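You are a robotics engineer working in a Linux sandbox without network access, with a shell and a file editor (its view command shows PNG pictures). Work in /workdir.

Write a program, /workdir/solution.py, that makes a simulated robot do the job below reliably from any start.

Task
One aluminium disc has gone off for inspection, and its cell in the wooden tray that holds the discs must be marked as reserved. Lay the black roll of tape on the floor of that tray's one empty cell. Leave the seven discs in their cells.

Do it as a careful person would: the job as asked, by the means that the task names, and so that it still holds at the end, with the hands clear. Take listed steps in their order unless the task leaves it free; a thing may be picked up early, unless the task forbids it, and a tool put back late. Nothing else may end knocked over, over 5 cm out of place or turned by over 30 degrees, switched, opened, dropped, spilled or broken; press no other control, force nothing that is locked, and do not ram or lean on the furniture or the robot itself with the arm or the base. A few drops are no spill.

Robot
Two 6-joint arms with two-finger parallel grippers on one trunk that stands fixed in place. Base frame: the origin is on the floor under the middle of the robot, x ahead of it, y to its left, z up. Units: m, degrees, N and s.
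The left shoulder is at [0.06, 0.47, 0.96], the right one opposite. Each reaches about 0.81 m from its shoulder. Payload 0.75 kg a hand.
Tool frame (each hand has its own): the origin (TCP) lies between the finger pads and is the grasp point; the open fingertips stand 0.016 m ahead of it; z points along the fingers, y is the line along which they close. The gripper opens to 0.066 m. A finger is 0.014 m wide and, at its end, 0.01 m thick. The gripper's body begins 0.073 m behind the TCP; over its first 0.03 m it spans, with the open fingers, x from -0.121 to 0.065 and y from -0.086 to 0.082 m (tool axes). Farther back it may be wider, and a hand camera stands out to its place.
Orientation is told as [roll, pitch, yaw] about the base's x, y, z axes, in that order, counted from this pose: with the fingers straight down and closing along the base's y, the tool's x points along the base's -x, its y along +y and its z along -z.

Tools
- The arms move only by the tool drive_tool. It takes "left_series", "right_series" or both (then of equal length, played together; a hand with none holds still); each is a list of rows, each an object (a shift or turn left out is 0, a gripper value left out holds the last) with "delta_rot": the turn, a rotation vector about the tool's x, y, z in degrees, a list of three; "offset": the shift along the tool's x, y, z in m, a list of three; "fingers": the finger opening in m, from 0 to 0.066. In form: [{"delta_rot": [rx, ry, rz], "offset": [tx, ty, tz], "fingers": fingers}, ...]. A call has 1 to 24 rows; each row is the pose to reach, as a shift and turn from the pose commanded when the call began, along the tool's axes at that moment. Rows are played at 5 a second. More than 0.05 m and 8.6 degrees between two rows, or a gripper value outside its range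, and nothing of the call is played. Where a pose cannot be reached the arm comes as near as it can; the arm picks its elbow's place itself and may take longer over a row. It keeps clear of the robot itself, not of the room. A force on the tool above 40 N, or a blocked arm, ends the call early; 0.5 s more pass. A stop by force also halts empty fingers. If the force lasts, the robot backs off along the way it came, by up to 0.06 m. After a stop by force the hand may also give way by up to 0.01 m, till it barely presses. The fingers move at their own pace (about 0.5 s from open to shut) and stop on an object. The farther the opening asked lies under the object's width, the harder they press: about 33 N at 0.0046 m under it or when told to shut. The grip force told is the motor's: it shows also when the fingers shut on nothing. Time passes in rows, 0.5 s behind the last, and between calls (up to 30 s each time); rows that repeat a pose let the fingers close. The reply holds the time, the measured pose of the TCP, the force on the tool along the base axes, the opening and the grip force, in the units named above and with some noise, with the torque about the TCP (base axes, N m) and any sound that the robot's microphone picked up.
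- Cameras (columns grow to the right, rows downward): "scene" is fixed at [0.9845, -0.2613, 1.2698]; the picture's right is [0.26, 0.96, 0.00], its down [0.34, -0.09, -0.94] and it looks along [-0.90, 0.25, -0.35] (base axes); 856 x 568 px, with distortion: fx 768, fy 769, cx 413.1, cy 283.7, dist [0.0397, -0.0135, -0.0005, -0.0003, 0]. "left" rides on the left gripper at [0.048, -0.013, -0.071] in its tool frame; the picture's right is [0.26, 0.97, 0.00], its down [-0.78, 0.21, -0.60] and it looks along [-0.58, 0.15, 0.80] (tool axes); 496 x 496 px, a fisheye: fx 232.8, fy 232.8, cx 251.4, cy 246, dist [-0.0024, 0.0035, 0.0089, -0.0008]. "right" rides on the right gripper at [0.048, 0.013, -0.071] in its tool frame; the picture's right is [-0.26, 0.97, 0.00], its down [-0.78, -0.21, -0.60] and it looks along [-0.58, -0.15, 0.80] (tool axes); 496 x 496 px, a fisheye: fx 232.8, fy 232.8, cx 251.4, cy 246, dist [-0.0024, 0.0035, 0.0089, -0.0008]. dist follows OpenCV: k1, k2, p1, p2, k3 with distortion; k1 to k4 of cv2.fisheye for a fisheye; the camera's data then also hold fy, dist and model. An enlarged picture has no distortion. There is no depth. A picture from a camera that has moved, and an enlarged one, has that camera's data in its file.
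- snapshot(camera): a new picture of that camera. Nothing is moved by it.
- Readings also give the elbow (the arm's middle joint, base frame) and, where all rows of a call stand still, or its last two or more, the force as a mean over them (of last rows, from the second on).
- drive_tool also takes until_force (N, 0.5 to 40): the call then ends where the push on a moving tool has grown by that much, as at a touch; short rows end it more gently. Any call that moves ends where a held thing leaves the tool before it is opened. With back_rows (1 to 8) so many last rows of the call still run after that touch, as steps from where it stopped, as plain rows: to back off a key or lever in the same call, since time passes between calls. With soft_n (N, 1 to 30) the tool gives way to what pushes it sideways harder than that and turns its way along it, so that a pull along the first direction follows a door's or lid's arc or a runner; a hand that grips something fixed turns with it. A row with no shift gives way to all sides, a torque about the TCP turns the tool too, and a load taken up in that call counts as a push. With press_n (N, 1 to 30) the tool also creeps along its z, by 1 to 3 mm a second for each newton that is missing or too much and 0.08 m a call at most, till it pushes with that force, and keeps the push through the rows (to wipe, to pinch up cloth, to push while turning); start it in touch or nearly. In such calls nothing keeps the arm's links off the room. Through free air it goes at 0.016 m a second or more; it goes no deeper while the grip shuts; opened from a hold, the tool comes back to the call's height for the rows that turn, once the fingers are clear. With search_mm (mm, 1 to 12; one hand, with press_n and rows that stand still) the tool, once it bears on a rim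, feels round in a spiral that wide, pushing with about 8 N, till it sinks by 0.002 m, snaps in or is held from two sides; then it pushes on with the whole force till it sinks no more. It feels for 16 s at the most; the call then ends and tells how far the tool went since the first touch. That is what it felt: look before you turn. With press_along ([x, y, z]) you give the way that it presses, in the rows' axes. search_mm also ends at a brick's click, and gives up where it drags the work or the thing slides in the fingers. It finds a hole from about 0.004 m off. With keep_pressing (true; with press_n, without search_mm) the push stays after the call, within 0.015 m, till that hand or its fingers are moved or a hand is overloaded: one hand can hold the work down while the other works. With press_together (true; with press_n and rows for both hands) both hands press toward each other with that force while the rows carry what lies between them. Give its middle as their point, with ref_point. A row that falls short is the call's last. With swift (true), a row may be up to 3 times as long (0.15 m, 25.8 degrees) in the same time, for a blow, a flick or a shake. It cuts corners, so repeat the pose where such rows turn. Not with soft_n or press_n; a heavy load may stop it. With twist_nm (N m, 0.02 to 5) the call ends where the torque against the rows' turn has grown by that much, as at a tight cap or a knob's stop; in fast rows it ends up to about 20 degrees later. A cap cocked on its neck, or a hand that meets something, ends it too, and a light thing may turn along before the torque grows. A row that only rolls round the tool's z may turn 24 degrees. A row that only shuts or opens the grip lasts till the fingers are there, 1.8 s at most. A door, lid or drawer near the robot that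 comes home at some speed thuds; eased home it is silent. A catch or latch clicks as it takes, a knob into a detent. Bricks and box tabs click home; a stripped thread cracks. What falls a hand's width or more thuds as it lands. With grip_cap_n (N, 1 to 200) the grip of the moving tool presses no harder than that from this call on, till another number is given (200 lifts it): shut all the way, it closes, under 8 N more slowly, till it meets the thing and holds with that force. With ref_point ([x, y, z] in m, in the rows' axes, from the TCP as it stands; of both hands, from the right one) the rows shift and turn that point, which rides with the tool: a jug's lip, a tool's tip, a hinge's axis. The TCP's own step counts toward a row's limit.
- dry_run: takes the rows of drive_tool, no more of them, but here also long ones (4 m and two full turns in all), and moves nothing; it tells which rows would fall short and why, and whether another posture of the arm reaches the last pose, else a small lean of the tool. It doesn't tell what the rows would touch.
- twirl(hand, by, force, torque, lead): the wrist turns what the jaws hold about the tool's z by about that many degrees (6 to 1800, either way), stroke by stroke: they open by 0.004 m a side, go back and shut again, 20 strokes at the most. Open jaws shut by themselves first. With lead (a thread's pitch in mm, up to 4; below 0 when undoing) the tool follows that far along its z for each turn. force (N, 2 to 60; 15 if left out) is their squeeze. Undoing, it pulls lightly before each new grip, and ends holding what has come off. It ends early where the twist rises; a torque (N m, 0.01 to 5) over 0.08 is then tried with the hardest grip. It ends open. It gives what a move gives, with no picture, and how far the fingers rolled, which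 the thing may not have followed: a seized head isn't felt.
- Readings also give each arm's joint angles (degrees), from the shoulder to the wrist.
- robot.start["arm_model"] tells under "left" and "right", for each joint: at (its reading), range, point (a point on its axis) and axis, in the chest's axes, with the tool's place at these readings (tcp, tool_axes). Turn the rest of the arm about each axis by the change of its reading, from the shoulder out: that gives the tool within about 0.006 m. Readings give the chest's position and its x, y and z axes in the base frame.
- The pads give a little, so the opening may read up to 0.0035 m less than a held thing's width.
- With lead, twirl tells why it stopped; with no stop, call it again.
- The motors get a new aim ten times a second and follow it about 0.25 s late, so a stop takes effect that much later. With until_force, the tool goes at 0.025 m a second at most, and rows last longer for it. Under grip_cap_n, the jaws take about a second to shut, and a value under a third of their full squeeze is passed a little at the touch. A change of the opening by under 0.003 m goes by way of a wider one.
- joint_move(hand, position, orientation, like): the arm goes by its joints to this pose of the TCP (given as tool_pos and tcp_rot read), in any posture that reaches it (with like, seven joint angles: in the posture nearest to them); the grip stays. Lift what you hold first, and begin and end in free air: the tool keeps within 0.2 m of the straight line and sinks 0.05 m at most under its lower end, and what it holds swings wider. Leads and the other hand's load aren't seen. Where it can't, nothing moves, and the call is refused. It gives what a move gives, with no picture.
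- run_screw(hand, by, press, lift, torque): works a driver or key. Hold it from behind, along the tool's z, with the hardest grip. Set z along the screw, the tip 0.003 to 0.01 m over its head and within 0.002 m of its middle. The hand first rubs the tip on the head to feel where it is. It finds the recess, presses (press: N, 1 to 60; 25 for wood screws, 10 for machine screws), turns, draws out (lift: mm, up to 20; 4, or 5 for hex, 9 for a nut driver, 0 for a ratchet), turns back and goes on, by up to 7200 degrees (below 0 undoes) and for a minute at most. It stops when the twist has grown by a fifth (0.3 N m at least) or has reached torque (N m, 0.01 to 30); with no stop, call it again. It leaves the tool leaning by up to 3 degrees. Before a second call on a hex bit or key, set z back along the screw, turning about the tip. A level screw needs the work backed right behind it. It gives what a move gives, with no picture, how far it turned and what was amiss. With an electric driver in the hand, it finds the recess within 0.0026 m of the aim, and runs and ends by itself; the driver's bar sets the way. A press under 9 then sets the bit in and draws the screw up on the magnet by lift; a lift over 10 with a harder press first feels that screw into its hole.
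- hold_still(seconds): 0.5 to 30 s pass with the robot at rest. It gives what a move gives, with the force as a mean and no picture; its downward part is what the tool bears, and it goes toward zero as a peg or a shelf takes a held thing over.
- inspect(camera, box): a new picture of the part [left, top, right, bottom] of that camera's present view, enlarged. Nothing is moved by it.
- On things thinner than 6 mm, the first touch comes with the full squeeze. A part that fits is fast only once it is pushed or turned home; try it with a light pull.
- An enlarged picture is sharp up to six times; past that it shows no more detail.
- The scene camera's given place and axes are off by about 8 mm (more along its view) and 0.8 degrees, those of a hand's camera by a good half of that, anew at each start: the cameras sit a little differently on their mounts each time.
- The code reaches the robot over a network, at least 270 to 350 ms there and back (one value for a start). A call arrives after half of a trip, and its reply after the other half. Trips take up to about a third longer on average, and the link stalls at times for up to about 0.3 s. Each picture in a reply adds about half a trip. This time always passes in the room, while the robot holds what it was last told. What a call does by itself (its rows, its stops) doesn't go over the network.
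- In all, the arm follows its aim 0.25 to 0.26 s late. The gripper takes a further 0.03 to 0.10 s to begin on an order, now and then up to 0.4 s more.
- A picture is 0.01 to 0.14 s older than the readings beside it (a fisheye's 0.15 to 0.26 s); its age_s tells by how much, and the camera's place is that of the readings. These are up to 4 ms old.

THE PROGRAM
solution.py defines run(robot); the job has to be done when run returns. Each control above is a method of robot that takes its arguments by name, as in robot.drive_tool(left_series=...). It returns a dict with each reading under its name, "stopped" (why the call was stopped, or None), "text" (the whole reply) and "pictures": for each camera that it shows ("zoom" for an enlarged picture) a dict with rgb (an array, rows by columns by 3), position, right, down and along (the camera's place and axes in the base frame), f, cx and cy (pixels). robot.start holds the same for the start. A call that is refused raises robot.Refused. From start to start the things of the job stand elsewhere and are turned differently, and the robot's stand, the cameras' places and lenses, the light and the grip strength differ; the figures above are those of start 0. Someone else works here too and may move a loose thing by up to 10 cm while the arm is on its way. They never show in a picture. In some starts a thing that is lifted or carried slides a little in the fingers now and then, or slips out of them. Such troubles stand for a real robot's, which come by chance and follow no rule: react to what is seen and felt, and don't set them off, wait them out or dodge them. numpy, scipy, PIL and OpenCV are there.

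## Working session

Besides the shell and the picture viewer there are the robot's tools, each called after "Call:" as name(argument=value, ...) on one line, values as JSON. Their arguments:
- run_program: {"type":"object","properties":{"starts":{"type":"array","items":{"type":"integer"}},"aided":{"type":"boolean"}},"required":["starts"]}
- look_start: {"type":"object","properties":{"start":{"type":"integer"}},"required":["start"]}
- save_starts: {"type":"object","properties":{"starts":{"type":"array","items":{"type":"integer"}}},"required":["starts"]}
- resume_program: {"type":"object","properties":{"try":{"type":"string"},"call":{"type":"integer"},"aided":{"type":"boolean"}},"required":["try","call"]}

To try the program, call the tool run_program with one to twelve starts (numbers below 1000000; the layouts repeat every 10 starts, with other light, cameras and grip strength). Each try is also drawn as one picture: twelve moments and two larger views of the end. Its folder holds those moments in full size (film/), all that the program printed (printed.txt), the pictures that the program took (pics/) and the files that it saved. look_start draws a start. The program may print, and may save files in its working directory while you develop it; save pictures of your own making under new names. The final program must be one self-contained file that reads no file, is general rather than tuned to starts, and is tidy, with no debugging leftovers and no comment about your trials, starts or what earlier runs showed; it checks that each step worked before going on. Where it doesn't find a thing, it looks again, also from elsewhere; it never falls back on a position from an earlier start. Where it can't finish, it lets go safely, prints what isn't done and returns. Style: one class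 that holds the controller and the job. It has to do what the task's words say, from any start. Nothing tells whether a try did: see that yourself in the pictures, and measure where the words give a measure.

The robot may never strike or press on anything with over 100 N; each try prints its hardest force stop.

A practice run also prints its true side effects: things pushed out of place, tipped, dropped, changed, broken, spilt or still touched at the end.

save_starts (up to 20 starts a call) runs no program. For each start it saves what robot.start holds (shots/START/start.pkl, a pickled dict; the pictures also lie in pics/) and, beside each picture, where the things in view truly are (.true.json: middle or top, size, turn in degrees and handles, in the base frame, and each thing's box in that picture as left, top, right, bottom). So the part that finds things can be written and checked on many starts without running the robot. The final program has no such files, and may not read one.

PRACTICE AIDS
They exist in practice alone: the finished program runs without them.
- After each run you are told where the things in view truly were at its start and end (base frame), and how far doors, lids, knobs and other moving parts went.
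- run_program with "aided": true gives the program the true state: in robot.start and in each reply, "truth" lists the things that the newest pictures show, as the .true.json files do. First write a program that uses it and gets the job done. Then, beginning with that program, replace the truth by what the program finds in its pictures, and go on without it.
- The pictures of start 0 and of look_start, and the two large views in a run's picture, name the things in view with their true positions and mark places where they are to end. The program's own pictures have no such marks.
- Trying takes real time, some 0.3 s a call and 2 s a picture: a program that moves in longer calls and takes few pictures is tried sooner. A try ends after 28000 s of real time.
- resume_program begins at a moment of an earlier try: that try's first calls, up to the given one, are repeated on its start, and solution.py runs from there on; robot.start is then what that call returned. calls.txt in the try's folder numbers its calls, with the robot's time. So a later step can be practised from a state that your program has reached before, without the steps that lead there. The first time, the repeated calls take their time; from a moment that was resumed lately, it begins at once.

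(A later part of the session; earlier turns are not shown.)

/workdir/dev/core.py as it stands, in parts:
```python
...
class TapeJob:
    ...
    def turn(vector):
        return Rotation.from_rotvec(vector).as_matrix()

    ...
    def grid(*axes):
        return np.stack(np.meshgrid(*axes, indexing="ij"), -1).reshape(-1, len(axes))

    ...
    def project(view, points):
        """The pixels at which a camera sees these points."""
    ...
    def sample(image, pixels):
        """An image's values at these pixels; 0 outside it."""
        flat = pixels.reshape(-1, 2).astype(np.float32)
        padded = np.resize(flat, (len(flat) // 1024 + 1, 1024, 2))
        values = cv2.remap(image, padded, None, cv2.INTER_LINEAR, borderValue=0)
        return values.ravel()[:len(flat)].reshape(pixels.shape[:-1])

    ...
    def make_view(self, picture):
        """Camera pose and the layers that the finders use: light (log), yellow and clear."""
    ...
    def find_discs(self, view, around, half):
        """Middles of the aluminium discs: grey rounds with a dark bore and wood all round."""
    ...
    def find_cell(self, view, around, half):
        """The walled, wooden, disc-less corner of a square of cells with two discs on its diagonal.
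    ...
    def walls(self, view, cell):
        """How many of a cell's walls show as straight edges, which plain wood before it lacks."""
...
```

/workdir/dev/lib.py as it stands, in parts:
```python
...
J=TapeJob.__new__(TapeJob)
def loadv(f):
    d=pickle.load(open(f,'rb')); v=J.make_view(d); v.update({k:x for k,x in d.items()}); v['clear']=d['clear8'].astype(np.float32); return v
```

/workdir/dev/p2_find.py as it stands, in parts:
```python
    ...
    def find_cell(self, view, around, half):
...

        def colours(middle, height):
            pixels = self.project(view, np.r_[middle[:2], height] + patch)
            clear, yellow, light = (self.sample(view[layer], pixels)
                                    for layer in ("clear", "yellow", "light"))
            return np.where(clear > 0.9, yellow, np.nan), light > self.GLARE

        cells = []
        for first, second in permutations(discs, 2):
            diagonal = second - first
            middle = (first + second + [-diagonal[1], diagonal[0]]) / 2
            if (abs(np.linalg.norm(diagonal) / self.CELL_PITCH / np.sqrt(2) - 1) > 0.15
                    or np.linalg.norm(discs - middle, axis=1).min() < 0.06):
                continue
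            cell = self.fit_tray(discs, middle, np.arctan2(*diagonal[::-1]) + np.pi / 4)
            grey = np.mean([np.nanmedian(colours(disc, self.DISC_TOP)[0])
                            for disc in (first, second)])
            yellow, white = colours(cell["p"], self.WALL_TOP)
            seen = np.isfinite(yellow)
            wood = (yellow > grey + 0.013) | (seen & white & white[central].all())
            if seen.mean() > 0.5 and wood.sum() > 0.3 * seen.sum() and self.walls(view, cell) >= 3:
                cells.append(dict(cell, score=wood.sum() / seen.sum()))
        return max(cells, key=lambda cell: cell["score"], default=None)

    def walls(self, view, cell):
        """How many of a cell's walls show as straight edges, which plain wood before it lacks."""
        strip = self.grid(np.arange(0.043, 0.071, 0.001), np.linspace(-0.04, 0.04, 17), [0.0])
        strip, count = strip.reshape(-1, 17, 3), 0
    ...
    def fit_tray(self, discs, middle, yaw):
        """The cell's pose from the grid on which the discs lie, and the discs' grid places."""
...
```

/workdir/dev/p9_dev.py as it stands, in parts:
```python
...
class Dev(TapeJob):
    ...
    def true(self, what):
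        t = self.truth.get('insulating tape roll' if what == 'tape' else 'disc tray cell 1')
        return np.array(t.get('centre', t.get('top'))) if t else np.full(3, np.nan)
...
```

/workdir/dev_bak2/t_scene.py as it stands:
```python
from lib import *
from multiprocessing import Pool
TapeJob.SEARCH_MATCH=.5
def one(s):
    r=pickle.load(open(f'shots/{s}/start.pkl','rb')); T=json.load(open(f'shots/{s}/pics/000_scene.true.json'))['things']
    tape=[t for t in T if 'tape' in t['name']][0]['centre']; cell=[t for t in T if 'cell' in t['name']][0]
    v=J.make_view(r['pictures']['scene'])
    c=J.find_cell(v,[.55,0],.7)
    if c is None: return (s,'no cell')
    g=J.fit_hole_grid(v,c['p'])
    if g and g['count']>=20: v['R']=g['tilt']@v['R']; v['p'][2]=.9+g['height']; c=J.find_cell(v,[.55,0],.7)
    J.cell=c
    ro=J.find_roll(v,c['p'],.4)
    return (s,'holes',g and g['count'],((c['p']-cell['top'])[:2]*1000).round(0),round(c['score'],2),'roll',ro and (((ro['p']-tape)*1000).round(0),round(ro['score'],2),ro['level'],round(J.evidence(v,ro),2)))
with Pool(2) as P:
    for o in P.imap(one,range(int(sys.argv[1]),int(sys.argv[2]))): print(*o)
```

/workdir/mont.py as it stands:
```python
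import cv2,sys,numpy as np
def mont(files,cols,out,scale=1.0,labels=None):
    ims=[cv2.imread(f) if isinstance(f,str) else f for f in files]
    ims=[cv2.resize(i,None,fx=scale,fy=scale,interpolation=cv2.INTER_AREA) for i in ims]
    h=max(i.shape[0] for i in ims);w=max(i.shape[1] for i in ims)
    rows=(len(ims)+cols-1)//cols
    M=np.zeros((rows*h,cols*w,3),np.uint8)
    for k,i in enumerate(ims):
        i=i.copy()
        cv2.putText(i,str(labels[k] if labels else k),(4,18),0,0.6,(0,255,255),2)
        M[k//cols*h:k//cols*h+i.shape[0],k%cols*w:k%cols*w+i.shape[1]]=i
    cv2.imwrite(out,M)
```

```bash
cd /workdir; cat dev/p5_job.py dev/p8_run.py dev/p9_dev.py; cat build.sh dev/lib.py dev/show.py dev/t_crop.py dev/t_walls.py
```

```text
    # ------------------------------------------------------------------ the job

    def __init__(self, robot):
        self.robot, self.state = robot, robot.start
        self.lens_p, self.lens_R = {}, {}
        for hand in self.SHOULDER:
            view, (p, R) = self.make_view(robot.start["pictures"][hand]), self.reading(hand)
            self.lens_p[hand], self.lens_R[hand] = R.T @ (view["p"] - p), R.T @ view["R"]
        self.lens_shift = {hand: np.zeros(3) for hand in self.SHOULDER}
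        self.lens_score = {hand: 0.0 for hand in self.SHOULDER}
        self.open_views = {hand: [] for hand in self.SHOULDER}
        self.turn_error = {hand: np.eye(3) for hand in self.SHOULDER}
        self.lift_error = {hand: 0.0 for hand in self.SHOULDER}
        self.grid_direction, self.scene_pose = None, {}
        self.hand = self.cell = self.obstacles = self.last_seen = self.scene_discs = None
        self.grasp_pose, self.grasps_tried = None, []

    def first_sight(self):
        """Levels the scene camera and finds the cell, and if it can the roll, roughly."""
        scene = self.look_at_scene()
        cell = self.find_cell(scene, *self.BENCH)
        holes = self.fit_hole_grid(scene, cell["p"] if cell else self.BENCH[0])
        if holes and holes["count"] >= 20:
            self.grid_direction = holes["direction"]
            self.scene_pose = dict(R=holes["tilt"] @ scene["R"],
                                   p=np.r_[scene["p"][:2], self.TABLE + holes["height"]])
            scene.update(self.scene_pose)
        cells = (self.find_cell(view, *self.BENCH) for view in self.tray_views(scene))
        self.cell = next(filter(None, cells), cell)
        if self.cell:
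            roll = self.find_roll(scene, self.cell["p"], 0.4)
            self.last_seen = roll["p"] if roll else None

    def tray_views(self, scene):
        """The scene's and a sweep's pictures, each followed by looks at its nearest discs."""
        for view in chain([scene], self.sweep()):
            yield view
            for disc in sorted(self.find_discs(view, *self.BENCH), key=np.linalg.norm)[:2]:
                place = np.r_[disc, self.DISC_TOP]
                self.take_hand(self.nearest_hand(place))
                inward = self.attitude(self.bearing(self.hand, place), 0)[:, 0]
                yield self.view_from(place + 0.06 * inward)

    def survey_cell(self):
        """Looks at the cell from the working hand. A new place counts once it is seen twice."""
        rival = None
        for swing in (0, 25, -25, 0):
            view = self.view_from((rival or self.cell)["p"], swing)
            cell = self.find_cell(view, self.cell["p"], 0.4)
            if cell and any(np.linalg.norm(cell["p"] - known["p"]) < 0.04
                            for known in (self.cell, rival) if known):
                self.cell = cell
                break
            rival = cell or rival
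        return view

    def roll_hints(self, survey):
        """Places where the roll may be, each costlier to come by than the one before."""
        roll = self.find_roll(survey, self.cell["p"], 0.3)
        if roll:
            yield roll["p"]
        if self.last_seen is not None:
            yield self.last_seen
        roll = self.find_roll(self.look_at_scene(), self.cell["p"], 0.45)
        if roll:
            yield roll["p"]
        yield self.cell["p"]
        for view in self.sweep():
            roll = self.find_roll(view, self.cell["p"], 0.4)
            if roll:
                yield roll["p"]

    def close_look(self, place):
        """Looks for the roll near a place, from above and then aslant, and centres on it."""
        for swing, slant in ((0, 0), (45, 35), (-45, 35)):
            for _ in range(2):
                view = self.view_from(place, swing, slant)
                roll = self.find_roll(view, place, 0.22)
                if roll is None:
                    break
                if np.linalg.norm(roll["p"] - place) < 0.05:
                    return roll, view
                place = roll["p"]
        return None, None

    def locate_roll(self, survey):
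        """The roll's pose from a picture taken close to it, and that picture."""
        for place in self.roll_hints(survey):
            if np.linalg.norm(place - self.SHOULDER[self.hand]) > 0.76:
                self.take_hand(self.nearest_hand(place))
            roll, view = self.close_look(place)
            if roll:
                self.last_seen = roll["p"]
                return roll, view
        return None, None

    def lies_in_cell(self, roll):
        return roll["level"] and roll["p"][2] > self.CELL_FLOOR and self.wall_gap(roll) > 0

    def find_plan(self, roll, views):
        """A plan; if none shows, further pictures narrow down what is in the way."""
        self.map_obstacles(views, roll["p"])
        if roll["n"][2] < self.STEEP:
            return None
        plan = self.choose_plan(roll, views)
        for swing in (45, -45):
            if plan is None:
                views = views + [self.view_from(roll["p"], swing)]
                self.map_obstacles(views, roll["p"])
                plan = self.choose_plan(roll, views)
        return plan

    def tip_over(self, roll, view):
        """Nudges a roll that stands too steeply to be pinched over toward bare table."""
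        hand, holes = self.hand, view.get("holes", np.zeros((0, 3)))
        top = max(self.circle(roll, self.OUTER), key=lambda point: point[2])
        axis = roll["n"] * [1, 1, 0] / np.hypot(*roll["n"][:2])

        def bareness(way):
            landing = roll["p"] + 0.05 * way
            return ((np.linalg.norm(holes - landing, axis=1) < 0.065).sum()
                    - np.linalg.norm(landing - self.cell["p"]))

        way = max((axis, -axis), key=bareness)
        tips = top - 0.010 * self.UP + way * np.array([[-0.04], [0.02]])
        for lean in range(0, 55, 5):
            R = self.attitude(self.bearing(hand, top), lean)
            start, end = tips - R @ [0, 0, self.TIP_Z]
            if min(self.rate(hand, p, R, 0, 0.04) for p in (start, end)) > 0.5:
                self.set_fingers(hand, 0)
                if (self.travel(hand, start, R, start[2] + 0.04)
                        and self.lower(hand, start, R, self.UP) < 0.005):
                    self.glide(hand, end, R, end[2])
                return

    def pick_up(self, plan):
        """Closes in under the camera's eye and pinches the roll's wall; False if that fails."""
        hand, roll = self.hand, plan["roll"]
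        self.set_fingers(hand, self.PINCH)
        p, R = self.tool_for(plan["held"], roll["p"], roll["n"], plan["heading"])
        hover = p + roll["n"] * 0.06
        if not self.travel(hand, hover, R, max(hover[2], self.DISC_TOP + 0.06)):
            return False
        for above, axis in ((0.06, self.UP), (0.03, roll["n"])):
            if self.lower(hand, p + roll["n"] * above, R, axis) > 0.02:
                return False
            view = dict(self.look(hand), glossy=True)
            seen = self.fit_roll(view, roll["p"], roll["n"], roll["level"])
            if seen["score"] < self.TRACK_MATCH or np.linalg.norm(seen["p"] - roll["p"]) > 0.012:
                return False
            roll = seen
            p, R = self.tool_for(plan["held"], roll["p"], roll["n"], plan["heading"])
        if self.lower(hand, p, R, roll["n"]) > 0.006:
            return False
        self.grasp_pose = self.pose(hand)
        self.set_fingers(hand, 0)
        return self.holds_roll(hand)

    def see_hold(self, held):
        """How the roll sits in the fingers now; None if it is gone or has slid too far."""
        if not self.holds_roll(self.hand):
            return None
        seen = self.fit_hold(self.tool_view(self.look(self.hand), self.hand), held)
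        return seen if seen["score"] > self.TRACK_MATCH else None

    def carry_height(self, held):
        """The tool's height at which the roll, held so, passes over walls and discs."""
        R = self.pose(self.hand)[1]
        lowest = (self.circle(held, self.OUTER) - held["n"] * self.HEIGHT / 2) @ R[2]
        return self.CARRY - lowest.min()

    def tray_has_moved(self):
        """Whether the scene camera sees discs, but none where it saw one before."""
        discs = self.find_discs(self.look_at_scene(), self.cell["p"], 0.3)
        shifts = np.linalg.norm(discs[:, None] - self.scene_discs, axis=2)
        return shifts.size > 0 and shifts.min() > 0.01

    def lay_down(self, held, spot):
        """Lifts the roll and sets it on a spot, watching how it sits; False if that fails."""
        hand = self.hand
        self.rise(hand, max(self.carry_height(held), self.pose(hand)[0][2] + 0.02))
        held = self.see_hold(held)
        for _ in range(4):
            way = held and self.plan_laying(hand, held, spot, (0, -4, 4, -8, 8, -14, 14, -22, 22))
            if not way:
                break
            p, R = self.laying_pose(held, spot, way)
            height = max(p[2] + self.CARRY - spot[2], self.carry_height(held))
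            arrived = self.travel(hand, p, R, height) and self.holds_roll(hand)
            if not arrived or self.tray_has_moved():
                break
            self.last_seen = spot
            self.lower(hand, p + self.UP * (self.HOVER - spot[2]), R, self.UP)
            before, held = held, self.see_hold(held)
            if (held and np.linalg.norm(held["p"] - before["p"]) < 0.005
                    and held["n"] @ before["n"] > 0.99):
                return self.lower(hand, p - 0.002 * self.UP, R, self.UP) < 0.009
        return False

    def put_back(self):
        """Sets the roll down, by touch, where it was picked up."""
        hand, (p, R) = self.hand, self.grasp_pose
        if np.linalg.norm((self.pose(hand)[0] - p)[:2]) > 0.02:
            self.travel(hand, p, R, self.CARRY + 0.07)
        here = self.pose(hand)[0]
        self.last_seen = np.r_[here[:2], self.TABLE]
        self.lower(hand, np.r_[here[:2], p[2]], R, self.UP)

    def let_go(self):
        """Frees the roll, if it is in the fingers, and takes the hand up clear of it."""
        hand = self.hand
        if self.opening(hand) < self.RELEASE:
            self.set_fingers(hand, max(self.RELEASE, self.opening(hand) + 0.011))
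        self.rise(hand, max(self.pose(hand)[0][2] + 0.03, self.DISC_TOP + 0.05))
        self.set_fingers(hand, self.WIDE)

    def attempt(self, roll, views):
        """Lays the roll, or else brings it or the arms into a state that allows that."""
        plan = self.find_plan(roll, views)
        if plan and plan["hand"] == self.hand:
            self.grasps_tried.append(plan["kind"])
            laid = self.pick_up(plan) and self.lay_down(plan["held"], plan["spot"])
            if not laid and self.holds_roll(self.hand):
                self.put_back()
            self.let_go()
        elif plan is None and roll["n"][2] < self.LEANING:
            self.tip_over(roll, views[-1])
            self.let_go()
        else:
            self.take_hand(plan["hand"] if plan else self.nearest_hand(roll["p"]))

    def do_job(self):
        """Looks and acts until the roll is seen in the cell; returns why not, or None."""
        self.first_sight()
        if self.cell is None:
            return "the tray's empty cell was not found"
        places = [self.cell["p"]] + ([] if self.last_seen is None else [self.last_seen])
        self.take_hand(self.nearest_hand(*places))
        for attempts_left in range(self.ATTEMPTS, -1, -1):
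            survey = self.survey_cell()
            scene = self.look_at_scene()
            self.scene_discs = self.find_discs(scene, self.cell["p"], 0.3)
            roll, view = self.locate_roll(survey)
            if roll is None:
                return "the roll was not found"
            if self.lies_in_cell(roll):
                return None
            if attempts_left:
                self.attempt(roll, [scene, survey, view])
        return "no attempt succeeded"

    def run(self):
        """Does the job; whatever comes of it, ends with the roll set down and the hand away."""
        troubles = (self.robot.Refused, RuntimeError)
        try:
            failure = self.do_job()
        except troubles as trouble:
            failure = str(trouble)
        with suppress(*troubles):
            if self.hand and self.holds_roll(self.hand):
                self.put_back()
                self.let_go()
            if self.hand:
                self.park(self.hand)
        if failure:
            print(f"Not done: the roll of tape is not laid in the empty cell ({failure}).")
        else:
            print("Done: the roll of tape lies on the floor of the empty cell.")


def run(robot):
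    TapeJob(robot).run()


import pickle, time
np.set_printoptions(suppress=True, precision=3, linewidth=170, legacy='1.25')
class Dev(TapeJob):
    n = 0
    def __init__(self, robot):
        self.truth = {}
        self.note(robot.start)
        outer = self
        class R:
            start = robot.start; Refused = robot.Refused
            def __getattr__(s, name):
                def call(**kw):
                    rep = getattr(robot, name)(**kw); outer.note(rep); outer.calls += 1; return rep
                return call
        self.calls = 0
        super().__init__(R())
    def note(self, rep):
        for t in rep.get('truth') or []:
            if 'name' in t: self.truth[t['name']] = t
    def true(self, what):
        t = self.truth.get('insulating tape roll' if what == 'tape' else 'disc tray cell 1')
        return np.array(t.get('centre', t.get('top'))) if t else np.full(3, np.nan)
    def look(self, hand):
        v = super().look(hand)
        d = {k: x for k, x in v.items() if k not in ('light', 'yellow', 'clear')}
        d.update(clear8=(v['clear'] > .5), hand=hand, opening=self.opening(hand), lens=(self.lens_p[hand] + self.lens_shift[hand], self.lens_R[hand]), truth=dict(self.truth), cell=self.cell)
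        pickle.dump(d, open(f'v{self.n:02d}.pkl', 'wb'))
        t = self.truth.get('insulating tape roll', {})
        print(f'LOOK v{self.n:02d} #{self.calls}', hand, v['levelled'], 'tool', v['tool'][0], 'E', Rotation.from_matrix(self.turn_error[hand]).as_rotvec(degrees=True).round(1), 'dz', round(self.lift_error[hand] * 1000, 1), 'lens', (self.lens_shift[hand] * 1000).round(1), round(float(self.lens_score[hand]), 2), 'TAPE', t.get('centre'), t.get('tilt'))
        self.n += 1
        return v
    def drive(self, hand, p, R, *a, **kw):
        p0 = self.pose(hand)[0]
        s = super().drive(hand, p, R, *a, **kw)
        q, A = self.pose(hand)
        print(f'  drive #{self.calls}', hand[0], self.state['time_s'], 'by', ((p - p0) * 1000).round(0), 'err', ((q - p) * 1000).round(1), round(np.degrees(Rotation.from_matrix(A.T @ R).magnitude()), 1), 'F', self.state[hand + '_contact_force'], 'w', self.opening(hand), 'mg', round(self.reach_margin(hand, q, A) * 1000), s or '')
        return s
    def E(self, r, what='tape'):
        return None if not r else ((r['p'] - self.true(what)) * 1000).round(1)
    def find_roll(self, view, *a):
        r = super().find_roll(view, *a)
        print('FIND roll', view['model'], r and (r['p'], 'err', self.E(r), 'sc', round(float(r['score']), 2), r['level'], r['n']))
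        return r
    def find_cell(self, view, *a):
        r = super().find_cell(view, *a)
        print('FIND cell', view['model'], r and (r['p'], 'err', self.E(r, 'cell'), 'sc', round(float(r['score']), 2), len(r['places'])))
        return r
    def fit_roll(self, view, *a):
        r = super().fit_roll(view, *a)
        import sys
        if sys._getframe(1).f_code.co_name in ('pick_up', 'see_hold'): print('TRACK', self.E(r) if r['p'][2] > .5 else 'inhand', round(float(r['score']), 2))
        return r
    def tray_has_moved(self):
        r = super().tray_has_moved(); print('TRAYMOVED', r, len(self.scene_discs)); return r
    def tip_over(self, *a):
        print('TIP'); super().tip_over(*a)
    def put_back(self, *a):
        print('PUTBACK'); super().put_back(*a)
    def see_hold(self, held):
        h = super().see_hold(held)
        p, R = self.pose(self.hand)
        if h is None: print('HOLD None', self.opening(self.hand)); return h
        print('HOLD', (h['p'] * 1000).round(1), 'was', (held['p'] * 1000).round(1), 'lean', np.degrees(np.arctan2(-h['n'][0], -h['n'][2])).round(1), 'side', np.degrees(np.arcsin(h['n'][1])).round(1), 'sc', round(float(h.get('score', 0)), 2), 'err', self.E(dict(p=p + R @ h['p'])), 'tilt', np.degrees(np.arccos((R @ h['n'])[2])).round(1))
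        return h
    def choose_plan(self, roll, views):
        t = time.process_time(); p = super().choose_plan(roll, views)
        pickle.dump(dict(obs=self.obstacles.data, plan=p, roll=roll, cell=self.cell), open(f'plan{self.n:02d}.pkl', 'wb'))
        print('PLAN', p and (p['hand'], 'sc', round(float(p['score']), 2), 'lean', np.degrees(np.arctan2(-p['held']['n'][0], -p['held']['n'][2])).round(), 'side', np.sign(p['held']['p'][1]), 'swing', round(p['heading'] - self.bearing(p['hand'], roll['p'])), p['spot']), 'cpu', round(time.process_time() - t, 1))
        return p
    def plan_laying(self, hand, held, spot, *a):
        w = super().plan_laying(hand, held, spot, *a)
        if a: print('WAY', w and (round(float(w['score']), 2), 'swing', round(w['heading'] - self.bearing(hand, spot)), 'extra', w['extra_lean'], w['shift'] * 1000))
        return w
    def lower(self, *a):
        r = super().lower(*a); print('LOWER left', round(r * 1000, 1)); return r
    def pick_up(self, *a):
        r = super().pick_up(*a); print('PICK', r, self.opening(self.hand)); return r
    def lay_down(self, *a):
        r = super().lay_down(*a); print('LAY', r, self.opening(self.hand)); return r
    def lies_in_cell(self, roll):
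        r = super().lies_in_cell(roll); print('INCELL', r, ((roll['p'] - self.cell['p']) @ self.turn([0, 0, self.cell['yaw']]) * 1000).round(1)); return r

def run(robot):
    import io, contextlib
    with open('log.txt', 'w', buffering=1) as f, contextlib.redirect_stdout(f):
        Dev(robot).run()
    L = open('log.txt').read().splitlines()
    print(' | '.join(l[:60] for l in L if l.split()[0] in ('PLAN', 'PICK', 'LAY', 'PUTBACK', 'TIP', 'Done:', 'Not')))
cd /workdir
cat dev/p[0-5]_*.py > dev/core.py
if [ "$1" = final ]; then cat dev/core.py dev/p8_run.py > solution.py; else cat dev/core.py dev/p9_dev.py $1 > solution.py; fi
python3 -c "import ast;ast.parse(open('solution.py').read())"
import sys,pickle,json,time,glob,numpy as np
sys.path.insert(0,'/workdir')
from mont import mont
exec(''.join(open(f).read() for f in sorted(glob.glob('/workdir/dev/p[0-5]_*.py'))))
np.set_printoptions(suppress=True,linewidth=170,precision=3,legacy='1.25')
J=TapeJob.__new__(TapeJob)
def loadv(f):
    d=pickle.load(open(f,'rb')); v=J.make_view(d); v.update({k:x for k,x in d.items()}); v['clear']=d['clear8'].astype(np.float32); return v
import sys,pickle,numpy as np,cv2
sys.path.insert(0,'.')
from mont import mont
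ims=[];L=[]
for a in sys.argv[1:]:
    d,ks=a.split(':')
    for k in ks.split(','):
        v=pickle.load(open(f'runs/{d}/v{int(k):02d}.pkl','rb')); im=v['rgb'][:,:,::-1].copy()
        cs,_=cv2.findContours(v['clear8'].astype(np.uint8),cv2.RETR_LIST,cv2.CHAIN_APPROX_NONE); cv2.drawContours(im,cs,-1,(0,200,0),1)
        ims.append(im);L.append(d.split('start')[1]+':'+k)
mont(ims,min(4,len(ims)),'m1.png',.8 if len(ims)>4 else 1,L)
from lib import *
import random
def crop(v,c):
    t=np.arange(-.09,.0901,.001); P=J.grid(t,t,[0.]).reshape(len(t),len(t),3)@J.turn([0,0,c['yaw']]).T+np.r_[c['p'][:2],J.WALL_TOP]
    px=J.project(v,P).astype(np.float32)
    im=cv2.remap(v['rgb'][:,:,::-1].copy(),px,None,cv2.INTER_LINEAR)
    im[J.sample(v['clear'],px)<.5]=(0,90,0)
    return im
ims=[];L=[]
for s in range(200,224):
    r=pickle.load(open(f'shots/{s}/start.pkl','rb')); v=J.make_view(r['pictures']['scene']); c=J.find_cell(v,[.55,0],.7)
    if c: ims.append(crop(v,c));L.append(s)
fs=sorted(glob.glob('runs/01[018]_*/v00.pkl')+glob.glob('runs/026_*/v0[0-3].pkl'))
for f in fs:
    v=loadv(f); c=J.find_cell(v,[.6,0],.45)
    if c: ims.append(crop(v,c));L.append(f.split('start')[1][:-4])
mont(ims,10,'m1.png',1,L)
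from lib import *
from multiprocessing import Pool
def walls(self, view, cell):
    strip = self.grid(np.arange(0.043, 0.071, 0.001), np.linspace(-0.04, 0.04, 17), [0.0]).reshape(-1, 17, 3)
    out = []
    for quarter in range(4):
        R = self.turn([0, 0, cell["yaw"] + quarter * np.pi / 2])
        step, seen = self.contrast(view, np.r_[cell["p"][:2], self.WALL_TOP] + strip @ R.T, R[:, 0], 1.2)
        seen = seen.min(0) > 0.9
        if seen.sum() >= 8:
            lo, hi = np.percentile(step[:, seen], [30, 70], axis=1)
            out.append(max(lo.max(), -hi.min()))
    return out
def load(f):
    if isinstance(f,int):
        r=pickle.load(open(f'shots/{f}/start.pkl','rb')); v=J.make_view(r['pictures']['scene'])
        T={t['name']:t for t in json.load(open(f'shots/{f}/pics/000_scene.true.json'))['things']}
        return v,T
    v=loadv(f); return v,v.get('truth',{})
def one(f):
    v,T=load(f)
    if 'disc tray cell 1' not in T or v.get('opening',1)<.06 or '026_start222' in str(f) and f[-6:-4]>'03': return
    top=np.array(T['disc tray cell 1']['top'])
    c=J.find_cell(v,[.6,0],.45); res=[]
    if c: res.append((str(f),'true' if np.linalg.norm(c['p']-top)<.05 else 'FALSE',np.round(walls(J,v,c),2),round(c['score'],2)))
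    yaw=np.radians(T['disc tray cell 1']['yaw']); R=J.turn([0,0,yaw])
    box=top+R@[-.1465,.358,0]; box[2]=1.0
    if v['p'][2]>1.06:
        at=v['p']+(box-v['p'])*(J.WALL_TOP-v['p'][2])/(box[2]-v['p'][2])
        rng=np.random.default_rng(1)
        for k in range(30):
            p=at+np.r_[rng.uniform(-.12,.12,2),0]
            px=J.project(v,p[None])
            if J.sample(v['clear'],px)[0]>.9 and J.sample(v['yellow'],px)[0]>.04:
                res.append((str(f),'synth',np.round(walls(J,v,dict(p=p,yaw=yaw)),2),p))
    return res
F=list(range(0,40))+list(range(200,260))+sorted(glob.glob('runs/01[01289]_*/v*.pkl')+glob.glob('runs/02[016]_*/v*.pkl'))
with Pool(2) as P: R=[x for o in P.imap(one,F,8) if o for x in o]
pickle.dump(R,open('walls.pkl','wb'))
T=[r for r in R if r[1]=='true']; S=[r for r in R if r[1]=='synth']
print(len(T),len(S)); print([r for r in R if r[1]=='FALSE'])
m=lambda r: min(r[2]) if len(r[2]) else -1
for r in sorted(T,key=m)[:25]: print(r)
print('sides seen',np.bincount([len(r[2]) for r in T]))
for th in (.03,.04,.05,.06,.08): print(th,np.mean([m(r)>th and len(r[2])>=3 for r in T]),np.mean([m(r)>th and len(r[2])>=3 for r in S]))
```

```bash
cd /workdir; export OMP_NUM_THREADS=1; python3 dev/show.py 032_start222:0,2,11,7
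```

```text
(no output)
```

View /workdir/m1.png

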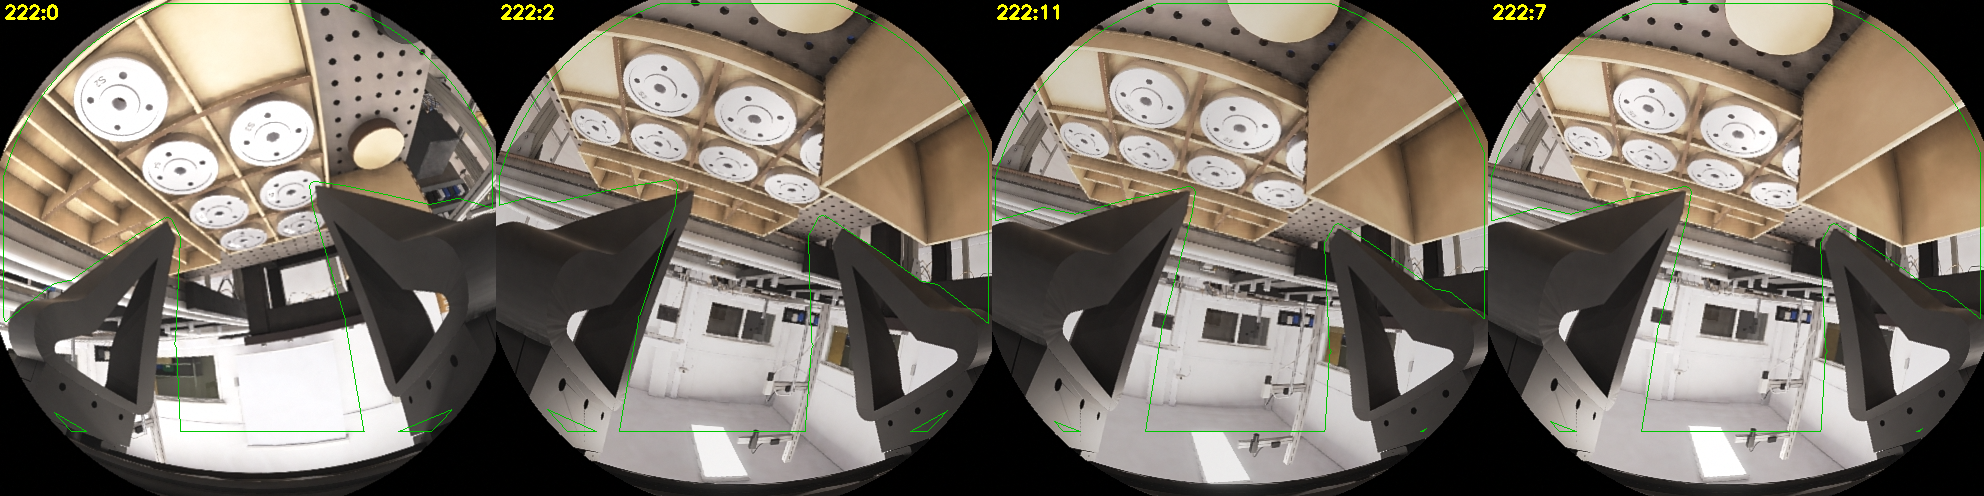

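```bash
cd /workdir; export OMP_NUM_THREADS=1; cat > dev/t_crop2.py <<'E'
from lib import *
def crop(v,c,h=.18):
    t=np.arange(-h,h+.0001,.001); P=J.grid(t,t,[0.]).reshape(len(t),len(t),3)@J.turn([0,0,c['yaw']]).T+np.r_[c['p'][:2],J.WALL_TOP]
    px=J.project(v,P).astype(np.float32)
    im=cv2.remap(v['rgb'][:,:,::-1].copy(),px,None,cv2.INTER_LINEAR)
    im[J.sample(v['clear'],px)<.5]=(0,90,0)
    return im
ims=[];L=[]
for k in (0,2,11,7):
    v=loadv(f'runs/032_start222/v{k:02d}.pkl'); c=J.find_cell(v,*J.BENCH)
    print(k,c['p'],c['score'],c['places'].tolist(),J.walls(v,c))
    ims.append(crop(v,c));L.append(k)
mont(ims,4,'m1.png',1,L)
E
cd dev && python3 -c "
import os;os.chdir('/workdir');import sys;sys.path.insert(0,'dev');exec(open('dev/t_crop2.py').read())"
```

```text
0 [ 0.474 -0.137  0.928] 1.0 [[0.0, -1.0], [-1.0, -0.0], [-1.0, -1.0], [-0.0, -2.0], [-1.0, -2.0], [-0.0, -3.0], [-1.0, -3.0]] 3
2 [0.724 0.123 0.928] 0.8229166666666666 [[-3.0, -1.0], [-2.0, 0.0], [-2.0, -1.0], [-1.0, -0.0], [-1.0, -1.0], [0.0, -1.0]] 3
11 [0.728 0.102 0.928] 0.8020833333333334 [[-2.0, -0.0], [-3.0, -1.0], [-1.0, -0.0], [-2.0, -1.0], [-1.0, -1.0], [-0.0, -1.0]] 3
7 [ 0.478 -0.144  0.928] 1.0 [[-0.0, -1.0], [-1.0, 0.0], [-0.0, -2.0], [-1.0, -1.0], [-1.0, -2.0], [-1.0, -3.0]] 3
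```

View /workdir/m1.png

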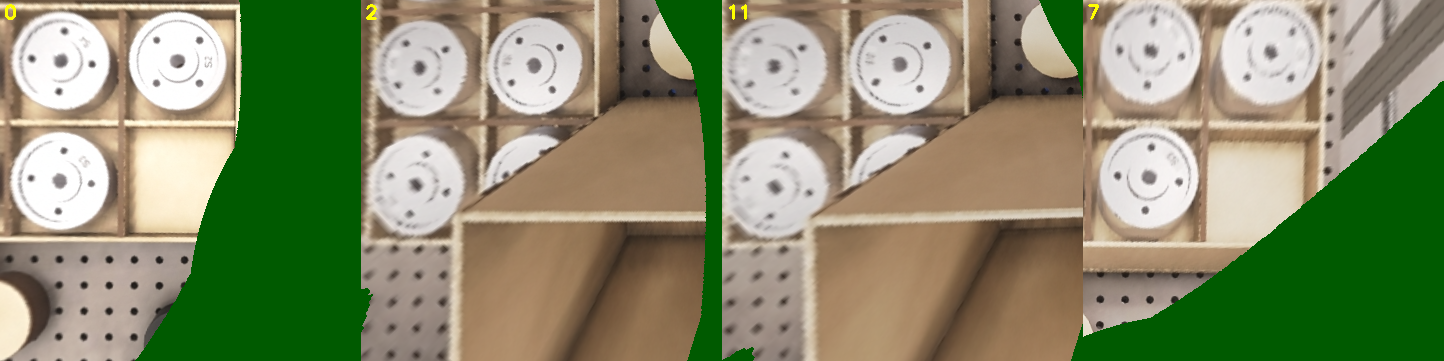

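```bash
cd /workdir; export OMP_NUM_THREADS=1; cat > dev/t_metal.py <<'E'
from lib import *
from multiprocessing import Pool
def load(f):
    if isinstance(f,int):
        r=pickle.load(open(f'shots/{f}/start.pkl','rb')); v=J.make_view(r['pictures']['scene'])
        T={t['name']:t for t in json.load(open(f'shots/{f}/pics/000_scene.true.json'))['things']}
        return v,T
    v=loadv(f); return v,v.get('truth',{})
def one(f):
    v,T=load(f)
    if 'disc tray cell 1' not in T or v.get('opening',1)<.06 or '026_start222' in str(f) and f[-6:-4]>'03': return
    top=np.array(T['disc tray cell 1']['top'])
    c=J.find_cell(v,[.6,0],.45)
    if not c: return
    discs=J.find_discs(v,[.6,0],.45)
    d=discs[np.argsort(np.linalg.norm(discs-c['p'][:2],axis=1))[:2]]
    patch = J.grid(*[np.linspace(-0.044, 0.044, 12)] * 2, [0.0]); patch = patch[np.linalg.norm(patch, axis=1) < 0.045]
    central = np.linalg.norm(patch, axis=1) < 0.007
    def col(m,h):
        px=J.project(v,np.r_[m[:2],h]+patch); cl,y,l=(J.sample(v[k],px) for k in ('clear','yellow','light'))
        return np.where(cl>.9,y,np.nan),np.where(cl>.9,l,np.nan)
    grey=np.mean([np.nanmedian(col(x,J.DISC_TOP)[0]) for x in d]); dl=np.mean([np.nanmedian(col(x,J.DISC_TOP)[1]) for x in d])
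    y,l=col(c['p'],J.WALL_TOP); seen=np.isfinite(y); white=l>J.GLARE
    wood=(y>grey+.013)|(seen&white&white[central].all())
    tape=T.get('insulating tape roll',{}); tp=np.array(tape.get('centre',[9,9,9]))
    return str(f),bool(np.linalg.norm(c['p']-top)<.05),bool(np.linalg.norm(tp[:2]-top[:2])<.08),round(c['score'],2),[round(float((seen&~wood&(l>dl-t)).sum()/seen.sum()),2) for t in (.2,.4,.6)]
F=list(range(0,40))+list(range(200,260))+sorted(glob.glob('runs/01[01289]_*/v*.pkl')+glob.glob('runs/02[016]_*/v*.pkl')+glob.glob('runs/03[0-2]_*/v*.pkl'))
print(len(F))
with Pool(2) as P: R=[o for o in P.imap(one,F,8) if o]
pickle.dump(R,open('metal.pkl','wb'))
print('false',[r for r in R if not r[1]])
for inn in (False,True):
    T=[r for r in R if r[1] and r[2]==inn]; print('roll in',inn,len(T),'score pct',np.percentile([r[3] for r in T],[0,1,5,25,50]))
    for r in sorted(T,key=lambda r:-r[4][1])[:12]: print('  ',r)
    if not inn:
        for r in sorted(T,key=lambda r:r[3])[:15]: print('  low',r)
E
time PYTHONPATH=dev python3 dev/t_metal.py 2>&1 | grep -v Warn
```

```text
Traceback (most recent call last):
  File "/workdir/dev/t_metal.py", line 1, in <module>
    from lib import *
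  File "/workdir/dev/lib.py", line 3, in <module>
    from mont import mont
  File "/workdir/mont.py", line 1, in <module>
    import cv2,sys,numpy as np
ModuleNotFoundError: No module named 'cv2'
real	0m0.500s
user	0m0.314s
sys	0m0.092s
```

```bash
cd /workdir; export OMP_NUM_THREADS=1; time python3 dev/t_metal.py 2>&1 | grep -v Warn
```

```text
1084
false [('runs/032_start222/v02.pkl', False, False, 0.82, [0.17, 0.17, 0.18]), ('runs/032_start222/v11.pkl', False, False, 0.8, [0.19, 0.2, 0.2])]
roll in False 418 score pct [0.85  0.992 1.    1.    1.   ]
   ('runs/012_start25/v12.pkl', True, False, 1.0, [0.78, 0.78, 0.78])
   ('runs/012_start32/v09.pkl', True, False, 0.85, [0.15, 0.15, 0.15])
   ('218', True, False, 0.9, [0.1, 0.1, 0.1])
   ('runs/030_start201/v02.pkl', True, False, 0.98, [0.02, 0.02, 0.02])
   ('runs/020_start25/v09.pkl', True, False, 0.99, [0.01, 0.01, 0.01])
   ('runs/030_start38/v07.pkl', True, False, 0.99, [0.01, 0.01, 0.01])
   ('0', True, False, 1.0, [0.0, 0.0, 0.0])
   ('1', True, False, 1.0, [0.0, 0.0, 0.0])
   ('2', True, False, 1.0, [0.0, 0.0, 0.0])
   ('3', True, False, 1.0, [0.0, 0.0, 0.0])
   ('4', True, False, 1.0, [0.0, 0.0, 0.0])
   ('5', True, False, 1.0, [0.0, 0.0, 0.0])
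  low ('runs/012_start32/v09.pkl', True, False, 0.85, [0.15, 0.15, 0.15])
  low ('218', True, False, 0.9, [0.1, 0.1, 0.1])
  low ('runs/030_start201/v02.pkl', True, False, 0.98, [0.02, 0.02, 0.02])
  low ('runs/020_start25/v09.pkl', True, False, 0.99, [0.01, 0.01, 0.01])
  low ('runs/030_start38/v07.pkl', True, False, 0.99, [0.01, 0.01, 0.01])
  low ('0', True, False, 1.0, [0.0, 0.0, 0.0])
  low ('1', True, False, 1.0, [0.0, 0.0, 0.0])
  low ('2', True, False, 1.0, [0.0, 0.0, 0.0])
  low ('3', True, False, 1.0, [0.0, 0.0, 0.0])
  low ('4', True, False, 1.0, [0.0, 0.0, 0.0])
  low ('5', True, False, 1.0, [0.0, 0.0, 0.0])
  low ('6', True, False, 1.0, [0.0, 0.0, 0.0])
  low ('7', True, False, 1.0, [0.0, 0.0, 0.0])
  low ('8', True, False, 1.0, [0.0, 0.0, 0.0])
  low ('9', True, False, 1.0, [0.0, 0.0, 0.0])
roll in True 98 score pct [0.51 0.51 0.52 0.55 0.58]
   ('runs/011_start30/v18.pkl', True, True, 0.58, [0.01, 0.01, 0.34])
   ('runs/010_start20/v09.pkl', True, True, 0.84, [0.0, 0.0, 0.0])
   ('runs/010_start20/v10.pkl', True, True, 0.84, [0.0, 0.0, 0.0])
   ('runs/010_start21/v06.pkl', True, True, 0.6, [0.0, 0.0, 0.0])
   ('runs/010_start21/v07.pkl', True, True, 0.57, [0.0, 0.0, 0.0])
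   ('runs/010_start24/v17.pkl', True, True, 0.62, [0.0, 0.0, 0.0])
   ('runs/010_start24/v18.pkl', True, True, 0.61, [0.0, 0.0, 0.0])
   ('runs/010_start26/v06.pkl', True, True, 0.51, [0.0, 0.0, 0.0])
   ('runs/010_start26/v07.pkl', True, True, 0.52, [0.0, 0.0, 0.0])
   ('runs/010_start27/v10.pkl', True, True, 0.59, [0.0, 0.0, 0.0])
   ('runs/010_start27/v11.pkl', True, True, 0.58, [0.0, 0.0, 0.0])
   ('runs/010_start29/v11.pkl', True, True, 0.56, [0.0, 0.0, 0.0])
real	3m53.343s
user	6m38.823s
sys	0m38.285s
```

```bash
cd /workdir; export OMP_NUM_THREADS=1; python3 - <<'E'
s=open('dev/p2_find.py').read()
old=s[s.index('        def colours(middle, height):'):s.index('    def walls(self')]
new='''        def colours(middle, height):
            pixels = self.project(view, np.r_[middle[:2], height] + patch)
            clear, yellow, light = (self.sample(view[layer], pixels)
                                    for layer in ("clear", "yellow", "light"))
            return np.where(clear > 0.9, [yellow, light], np.nan)

        cells = []
        for first, second in permutations(discs, 2):
            diagonal = second - first
            middle = (first + second + [-diagonal[1], diagonal[0]]) / 2
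            if (abs(np.linalg.norm(diagonal) / self.CELL_PITCH / np.sqrt(2) - 1) > 0.15
                    or np.linalg.norm(discs - middle, axis=1).min() < 0.06):
                continue
            cell = self.fit_tray(discs, middle, np.arctan2(*diagonal[::-1]) + np.pi / 4)
            grey, shine = np.mean([np.nanmedian(colours(disc, self.DISC_TOP), 1)
                                   for disc in (first, second)], 0)
            yellow, light = colours(cell["p"], self.WALL_TOP)
            seen, white = np.isfinite(yellow), light > self.GLARE
            wood = (yellow > grey + 0.013) | (white & white[central].all())
            metal = ~wood & (light > shine - 0.3)
            if (seen.mean() > 0.5 and wood[seen].mean() > 0.3 and metal[seen].mean() < 0.04
                    and self.walls(view, cell) >= 3):
                cells.append(dict(cell, score=wood[seen].mean()))
        return max(cells, key=lambda cell: cell["score"], default=None)

'''
open('dev/p2_find.py','w').write(s.replace(old,new))
E
cat dev/t_scene.py; python3 - <<'E'
import sys; sys.path.insert(0,'dev')
from lib import *
for k in (0,2,11,7):
    v=loadv(f'runs/032_start222/v{k:02d}.pkl'); c=J.find_cell(v,*J.BENCH); print(k,c and c['p'])
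E
cat dev/x_rim.py dev/x_drop2.py dev/x_fall.py dev/x_blind.py
```

```text
from lib import *
from multiprocessing import Pool
pass
def one(s):
    r=pickle.load(open(f'shots/{s}/start.pkl','rb')); T=json.load(open(f'shots/{s}/pics/000_scene.true.json'))['things']
    tape=[t for t in T if 'tape' in t['name']][0]['centre']; cell=[t for t in T if 'cell' in t['name']][0]
    v=J.make_view(r['pictures']['scene'])
    c=J.find_cell(v,[.55,0],.7)
    if c is None: return (s,'no cell')
    g=J.fit_hole_grid(v,c['p'])
    if g and g['count']>=20: v['R']=g['tilt']@v['R']; v['p'][2]=.9+g['height']; c=J.find_cell(v,[.55,0],.7)
    J.cell=c
    ro=J.find_roll(v,c['p'],.4)
    return (s,'holes',g and g['count'],((c['p']-cell['top'])[:2]*1000).round(0),round(c['score'],2),'roll',ro and (((ro['p']-tape)*1000).round(0),round(ro['score'],2),ro['level'],round(J.evidence(v,ro),2)))
with Pool(2) as P:
    for o in P.imap(one,range(int(sys.argv[1]),int(sys.argv[2]))): print(*o)
0 [ 0.474 -0.137  0.928]
2 None
11 None
7 [ 0.478 -0.144  0.928]

class Rim(Dev):
    """the first grasp leans 45 degrees and stands the roll on its rim"""
    stood = False
    def hold(self, lean, side):
        return super().hold(lean if self.stood else 45, side)
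    def lay_down(self, held, spot):
        if self.stood: return super().lay_down(held, spot)
        hand = self.hand
        p0, R0 = self.pose(hand); mid = p0 + R0 @ held['p']
        self.rise(hand, 1.02)
        held = self.see_hold(held)
        if not held: return False
        self.stood = True
        mid[2] = self.TABLE + self.OUTER
        opts = []
        for h in range(-180, 180, 15):
            for tip in (-90, 90):
                if abs((h - self.bearing(hand, mid) + 180) % 360 - 180) > 100: continue
                p, R = self.tool_for(held, mid, self.UP, h, tip)
                if R[2, 2] < -.5: opts.append((self.rate(hand, p, R, .04, .08) - .001 * abs(h - self.bearing(hand, mid)), h, tip))
        sc, h, tip = max(opts); print('DROP rim', sc, h, tip)
        p, R = self.tool_for(held, mid, self.UP, h, tip)
        self.travel(hand, p, R, 1.03); self.lower(hand, p - .001 * self.UP, R, self.UP)
        self.set_fingers(hand, .027); self.set_fingers(hand, .031)
        p, R = self.pose(hand); n = R @ held['n']
        self.drive(hand, p + .035 * n + .005 * self.UP, R, .004)
        return False

def run(robot):
    import io, contextlib
    with open('log.txt', 'w', buffering=1) as f, contextlib.redirect_stdout(f):
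        Rim(robot).run()
    L = open('log.txt').read().splitlines()
    print(' | '.join(l[:45] for l in L if l.split()[0] in ('PLAN', 'PICK', 'LAY', 'PUTBACK', 'TIP', 'Done:', 'Not', 'DROP')))

class Drop(Dev):
    dropped = False
    def lay_down(self, held, spot):
        if self.dropped: return super().lay_down(held, spot)
        self.dropped = True
        hand = self.hand
        origin = self.pose(hand)[0]
        self.rise(hand, max(self.carry_height(held), self.pose(hand)[0][2] + 0.02))
        held = self.see_hold(held)
        if not held: self.dropped = False; return False
        way = self.plan_laying(hand, held, spot)
        rng = np.random.default_rng(int(abs(self.robot.start['left_tool_pos'][0]) * 1e4 + abs(self.robot.start['right_tool_pos'][1]) * 1e6))
        d = rng.uniform(0.025, 0.085)
        u = (origin - spot) * [1, 1, 0]; u /= np.linalg.norm(u); u = self.turn([0, 0, rng.uniform(-1.6, 1.6)]) @ u
        p, R = self.laying_pose(held, spot + d * u, way)
        print('DROP', d, u)
        self.travel(hand, p, R, max(p[2] + self.CARRY - spot[2], self.carry_height(held)))
        self.set_fingers(hand, 0.034); self.robot.hold_still(seconds=1.5)
        return False

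def run(robot):
    import io, contextlib
    with open('log.txt', 'w', buffering=1) as f, contextlib.redirect_stdout(f):
        Drop(robot).run()
    L = open('log.txt').read().splitlines()
    print(' | '.join(l[:45] for l in L if l.split()[0] in ('PLAN', 'PICK', 'LAY', 'PUTBACK', 'Done:', 'Not', 'DROP')))

class Fall(Dev):
    """blind scene camera; first roll searches fail; first plan is a relay; tray seems moved once"""
    finds = 0; plans = 0; checks = 0
    def look_at_scene(self):
        v = super().look_at_scene(); v['clear'] = v['clear'] * 0; v['clear'][5:9, 5:9] = 1; return v
    def find_roll(self, view, *a):
        self.finds += view['model'] == 'fisheye'
        return None if view['model'] == 'fisheye' and self.finds <= 4 else super().find_roll(view, *a)
    def plan_grasp(self, hand, roll, spot):
        p = super().plan_grasp(hand, roll, spot)
        if not self.grasps_tried and 'score' in roll and spot is self.cell['p']: p['score'] = -np.inf; p.pop('hand', 0)
        return p
    def tray_has_moved(self):
        self.checks += 1
        return super().tray_has_moved() or self.checks == 2

def run(robot):
    import io, contextlib
    with open('log.txt', 'w', buffering=1) as f, contextlib.redirect_stdout(f):
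        Fall(robot).run()
    L = open('log.txt').read().splitlines()
    print(' | '.join(l[:45] for l in L if l.split()[0] in ('PLAN', 'PICK', 'LAY', 'PUTBACK', 'Done:', 'Not', 'DROP')))

_fc = Dev.find_cell
def blind(self, view, *a):
    r = _fc(self, view, *a)
    return r if view['model'] == 'fisheye' else None
Dev.find_cell = blind
```

```bash
cd /workdir; export OMP_NUM_THREADS=1; (python3 dev/t_scene.py 0 40; python3 dev/t_scene.py 200 260) 2>&1 | grep -v Warn > scene.txt; grep -c holes scene.txt; grep "no cell" scene.txt; grep -c "roll None" scene.txt; sh build.sh dev/x_drop2.py
```

```text
96
38 no cell
218 no cell
219 no cell
222 no cell
15
```

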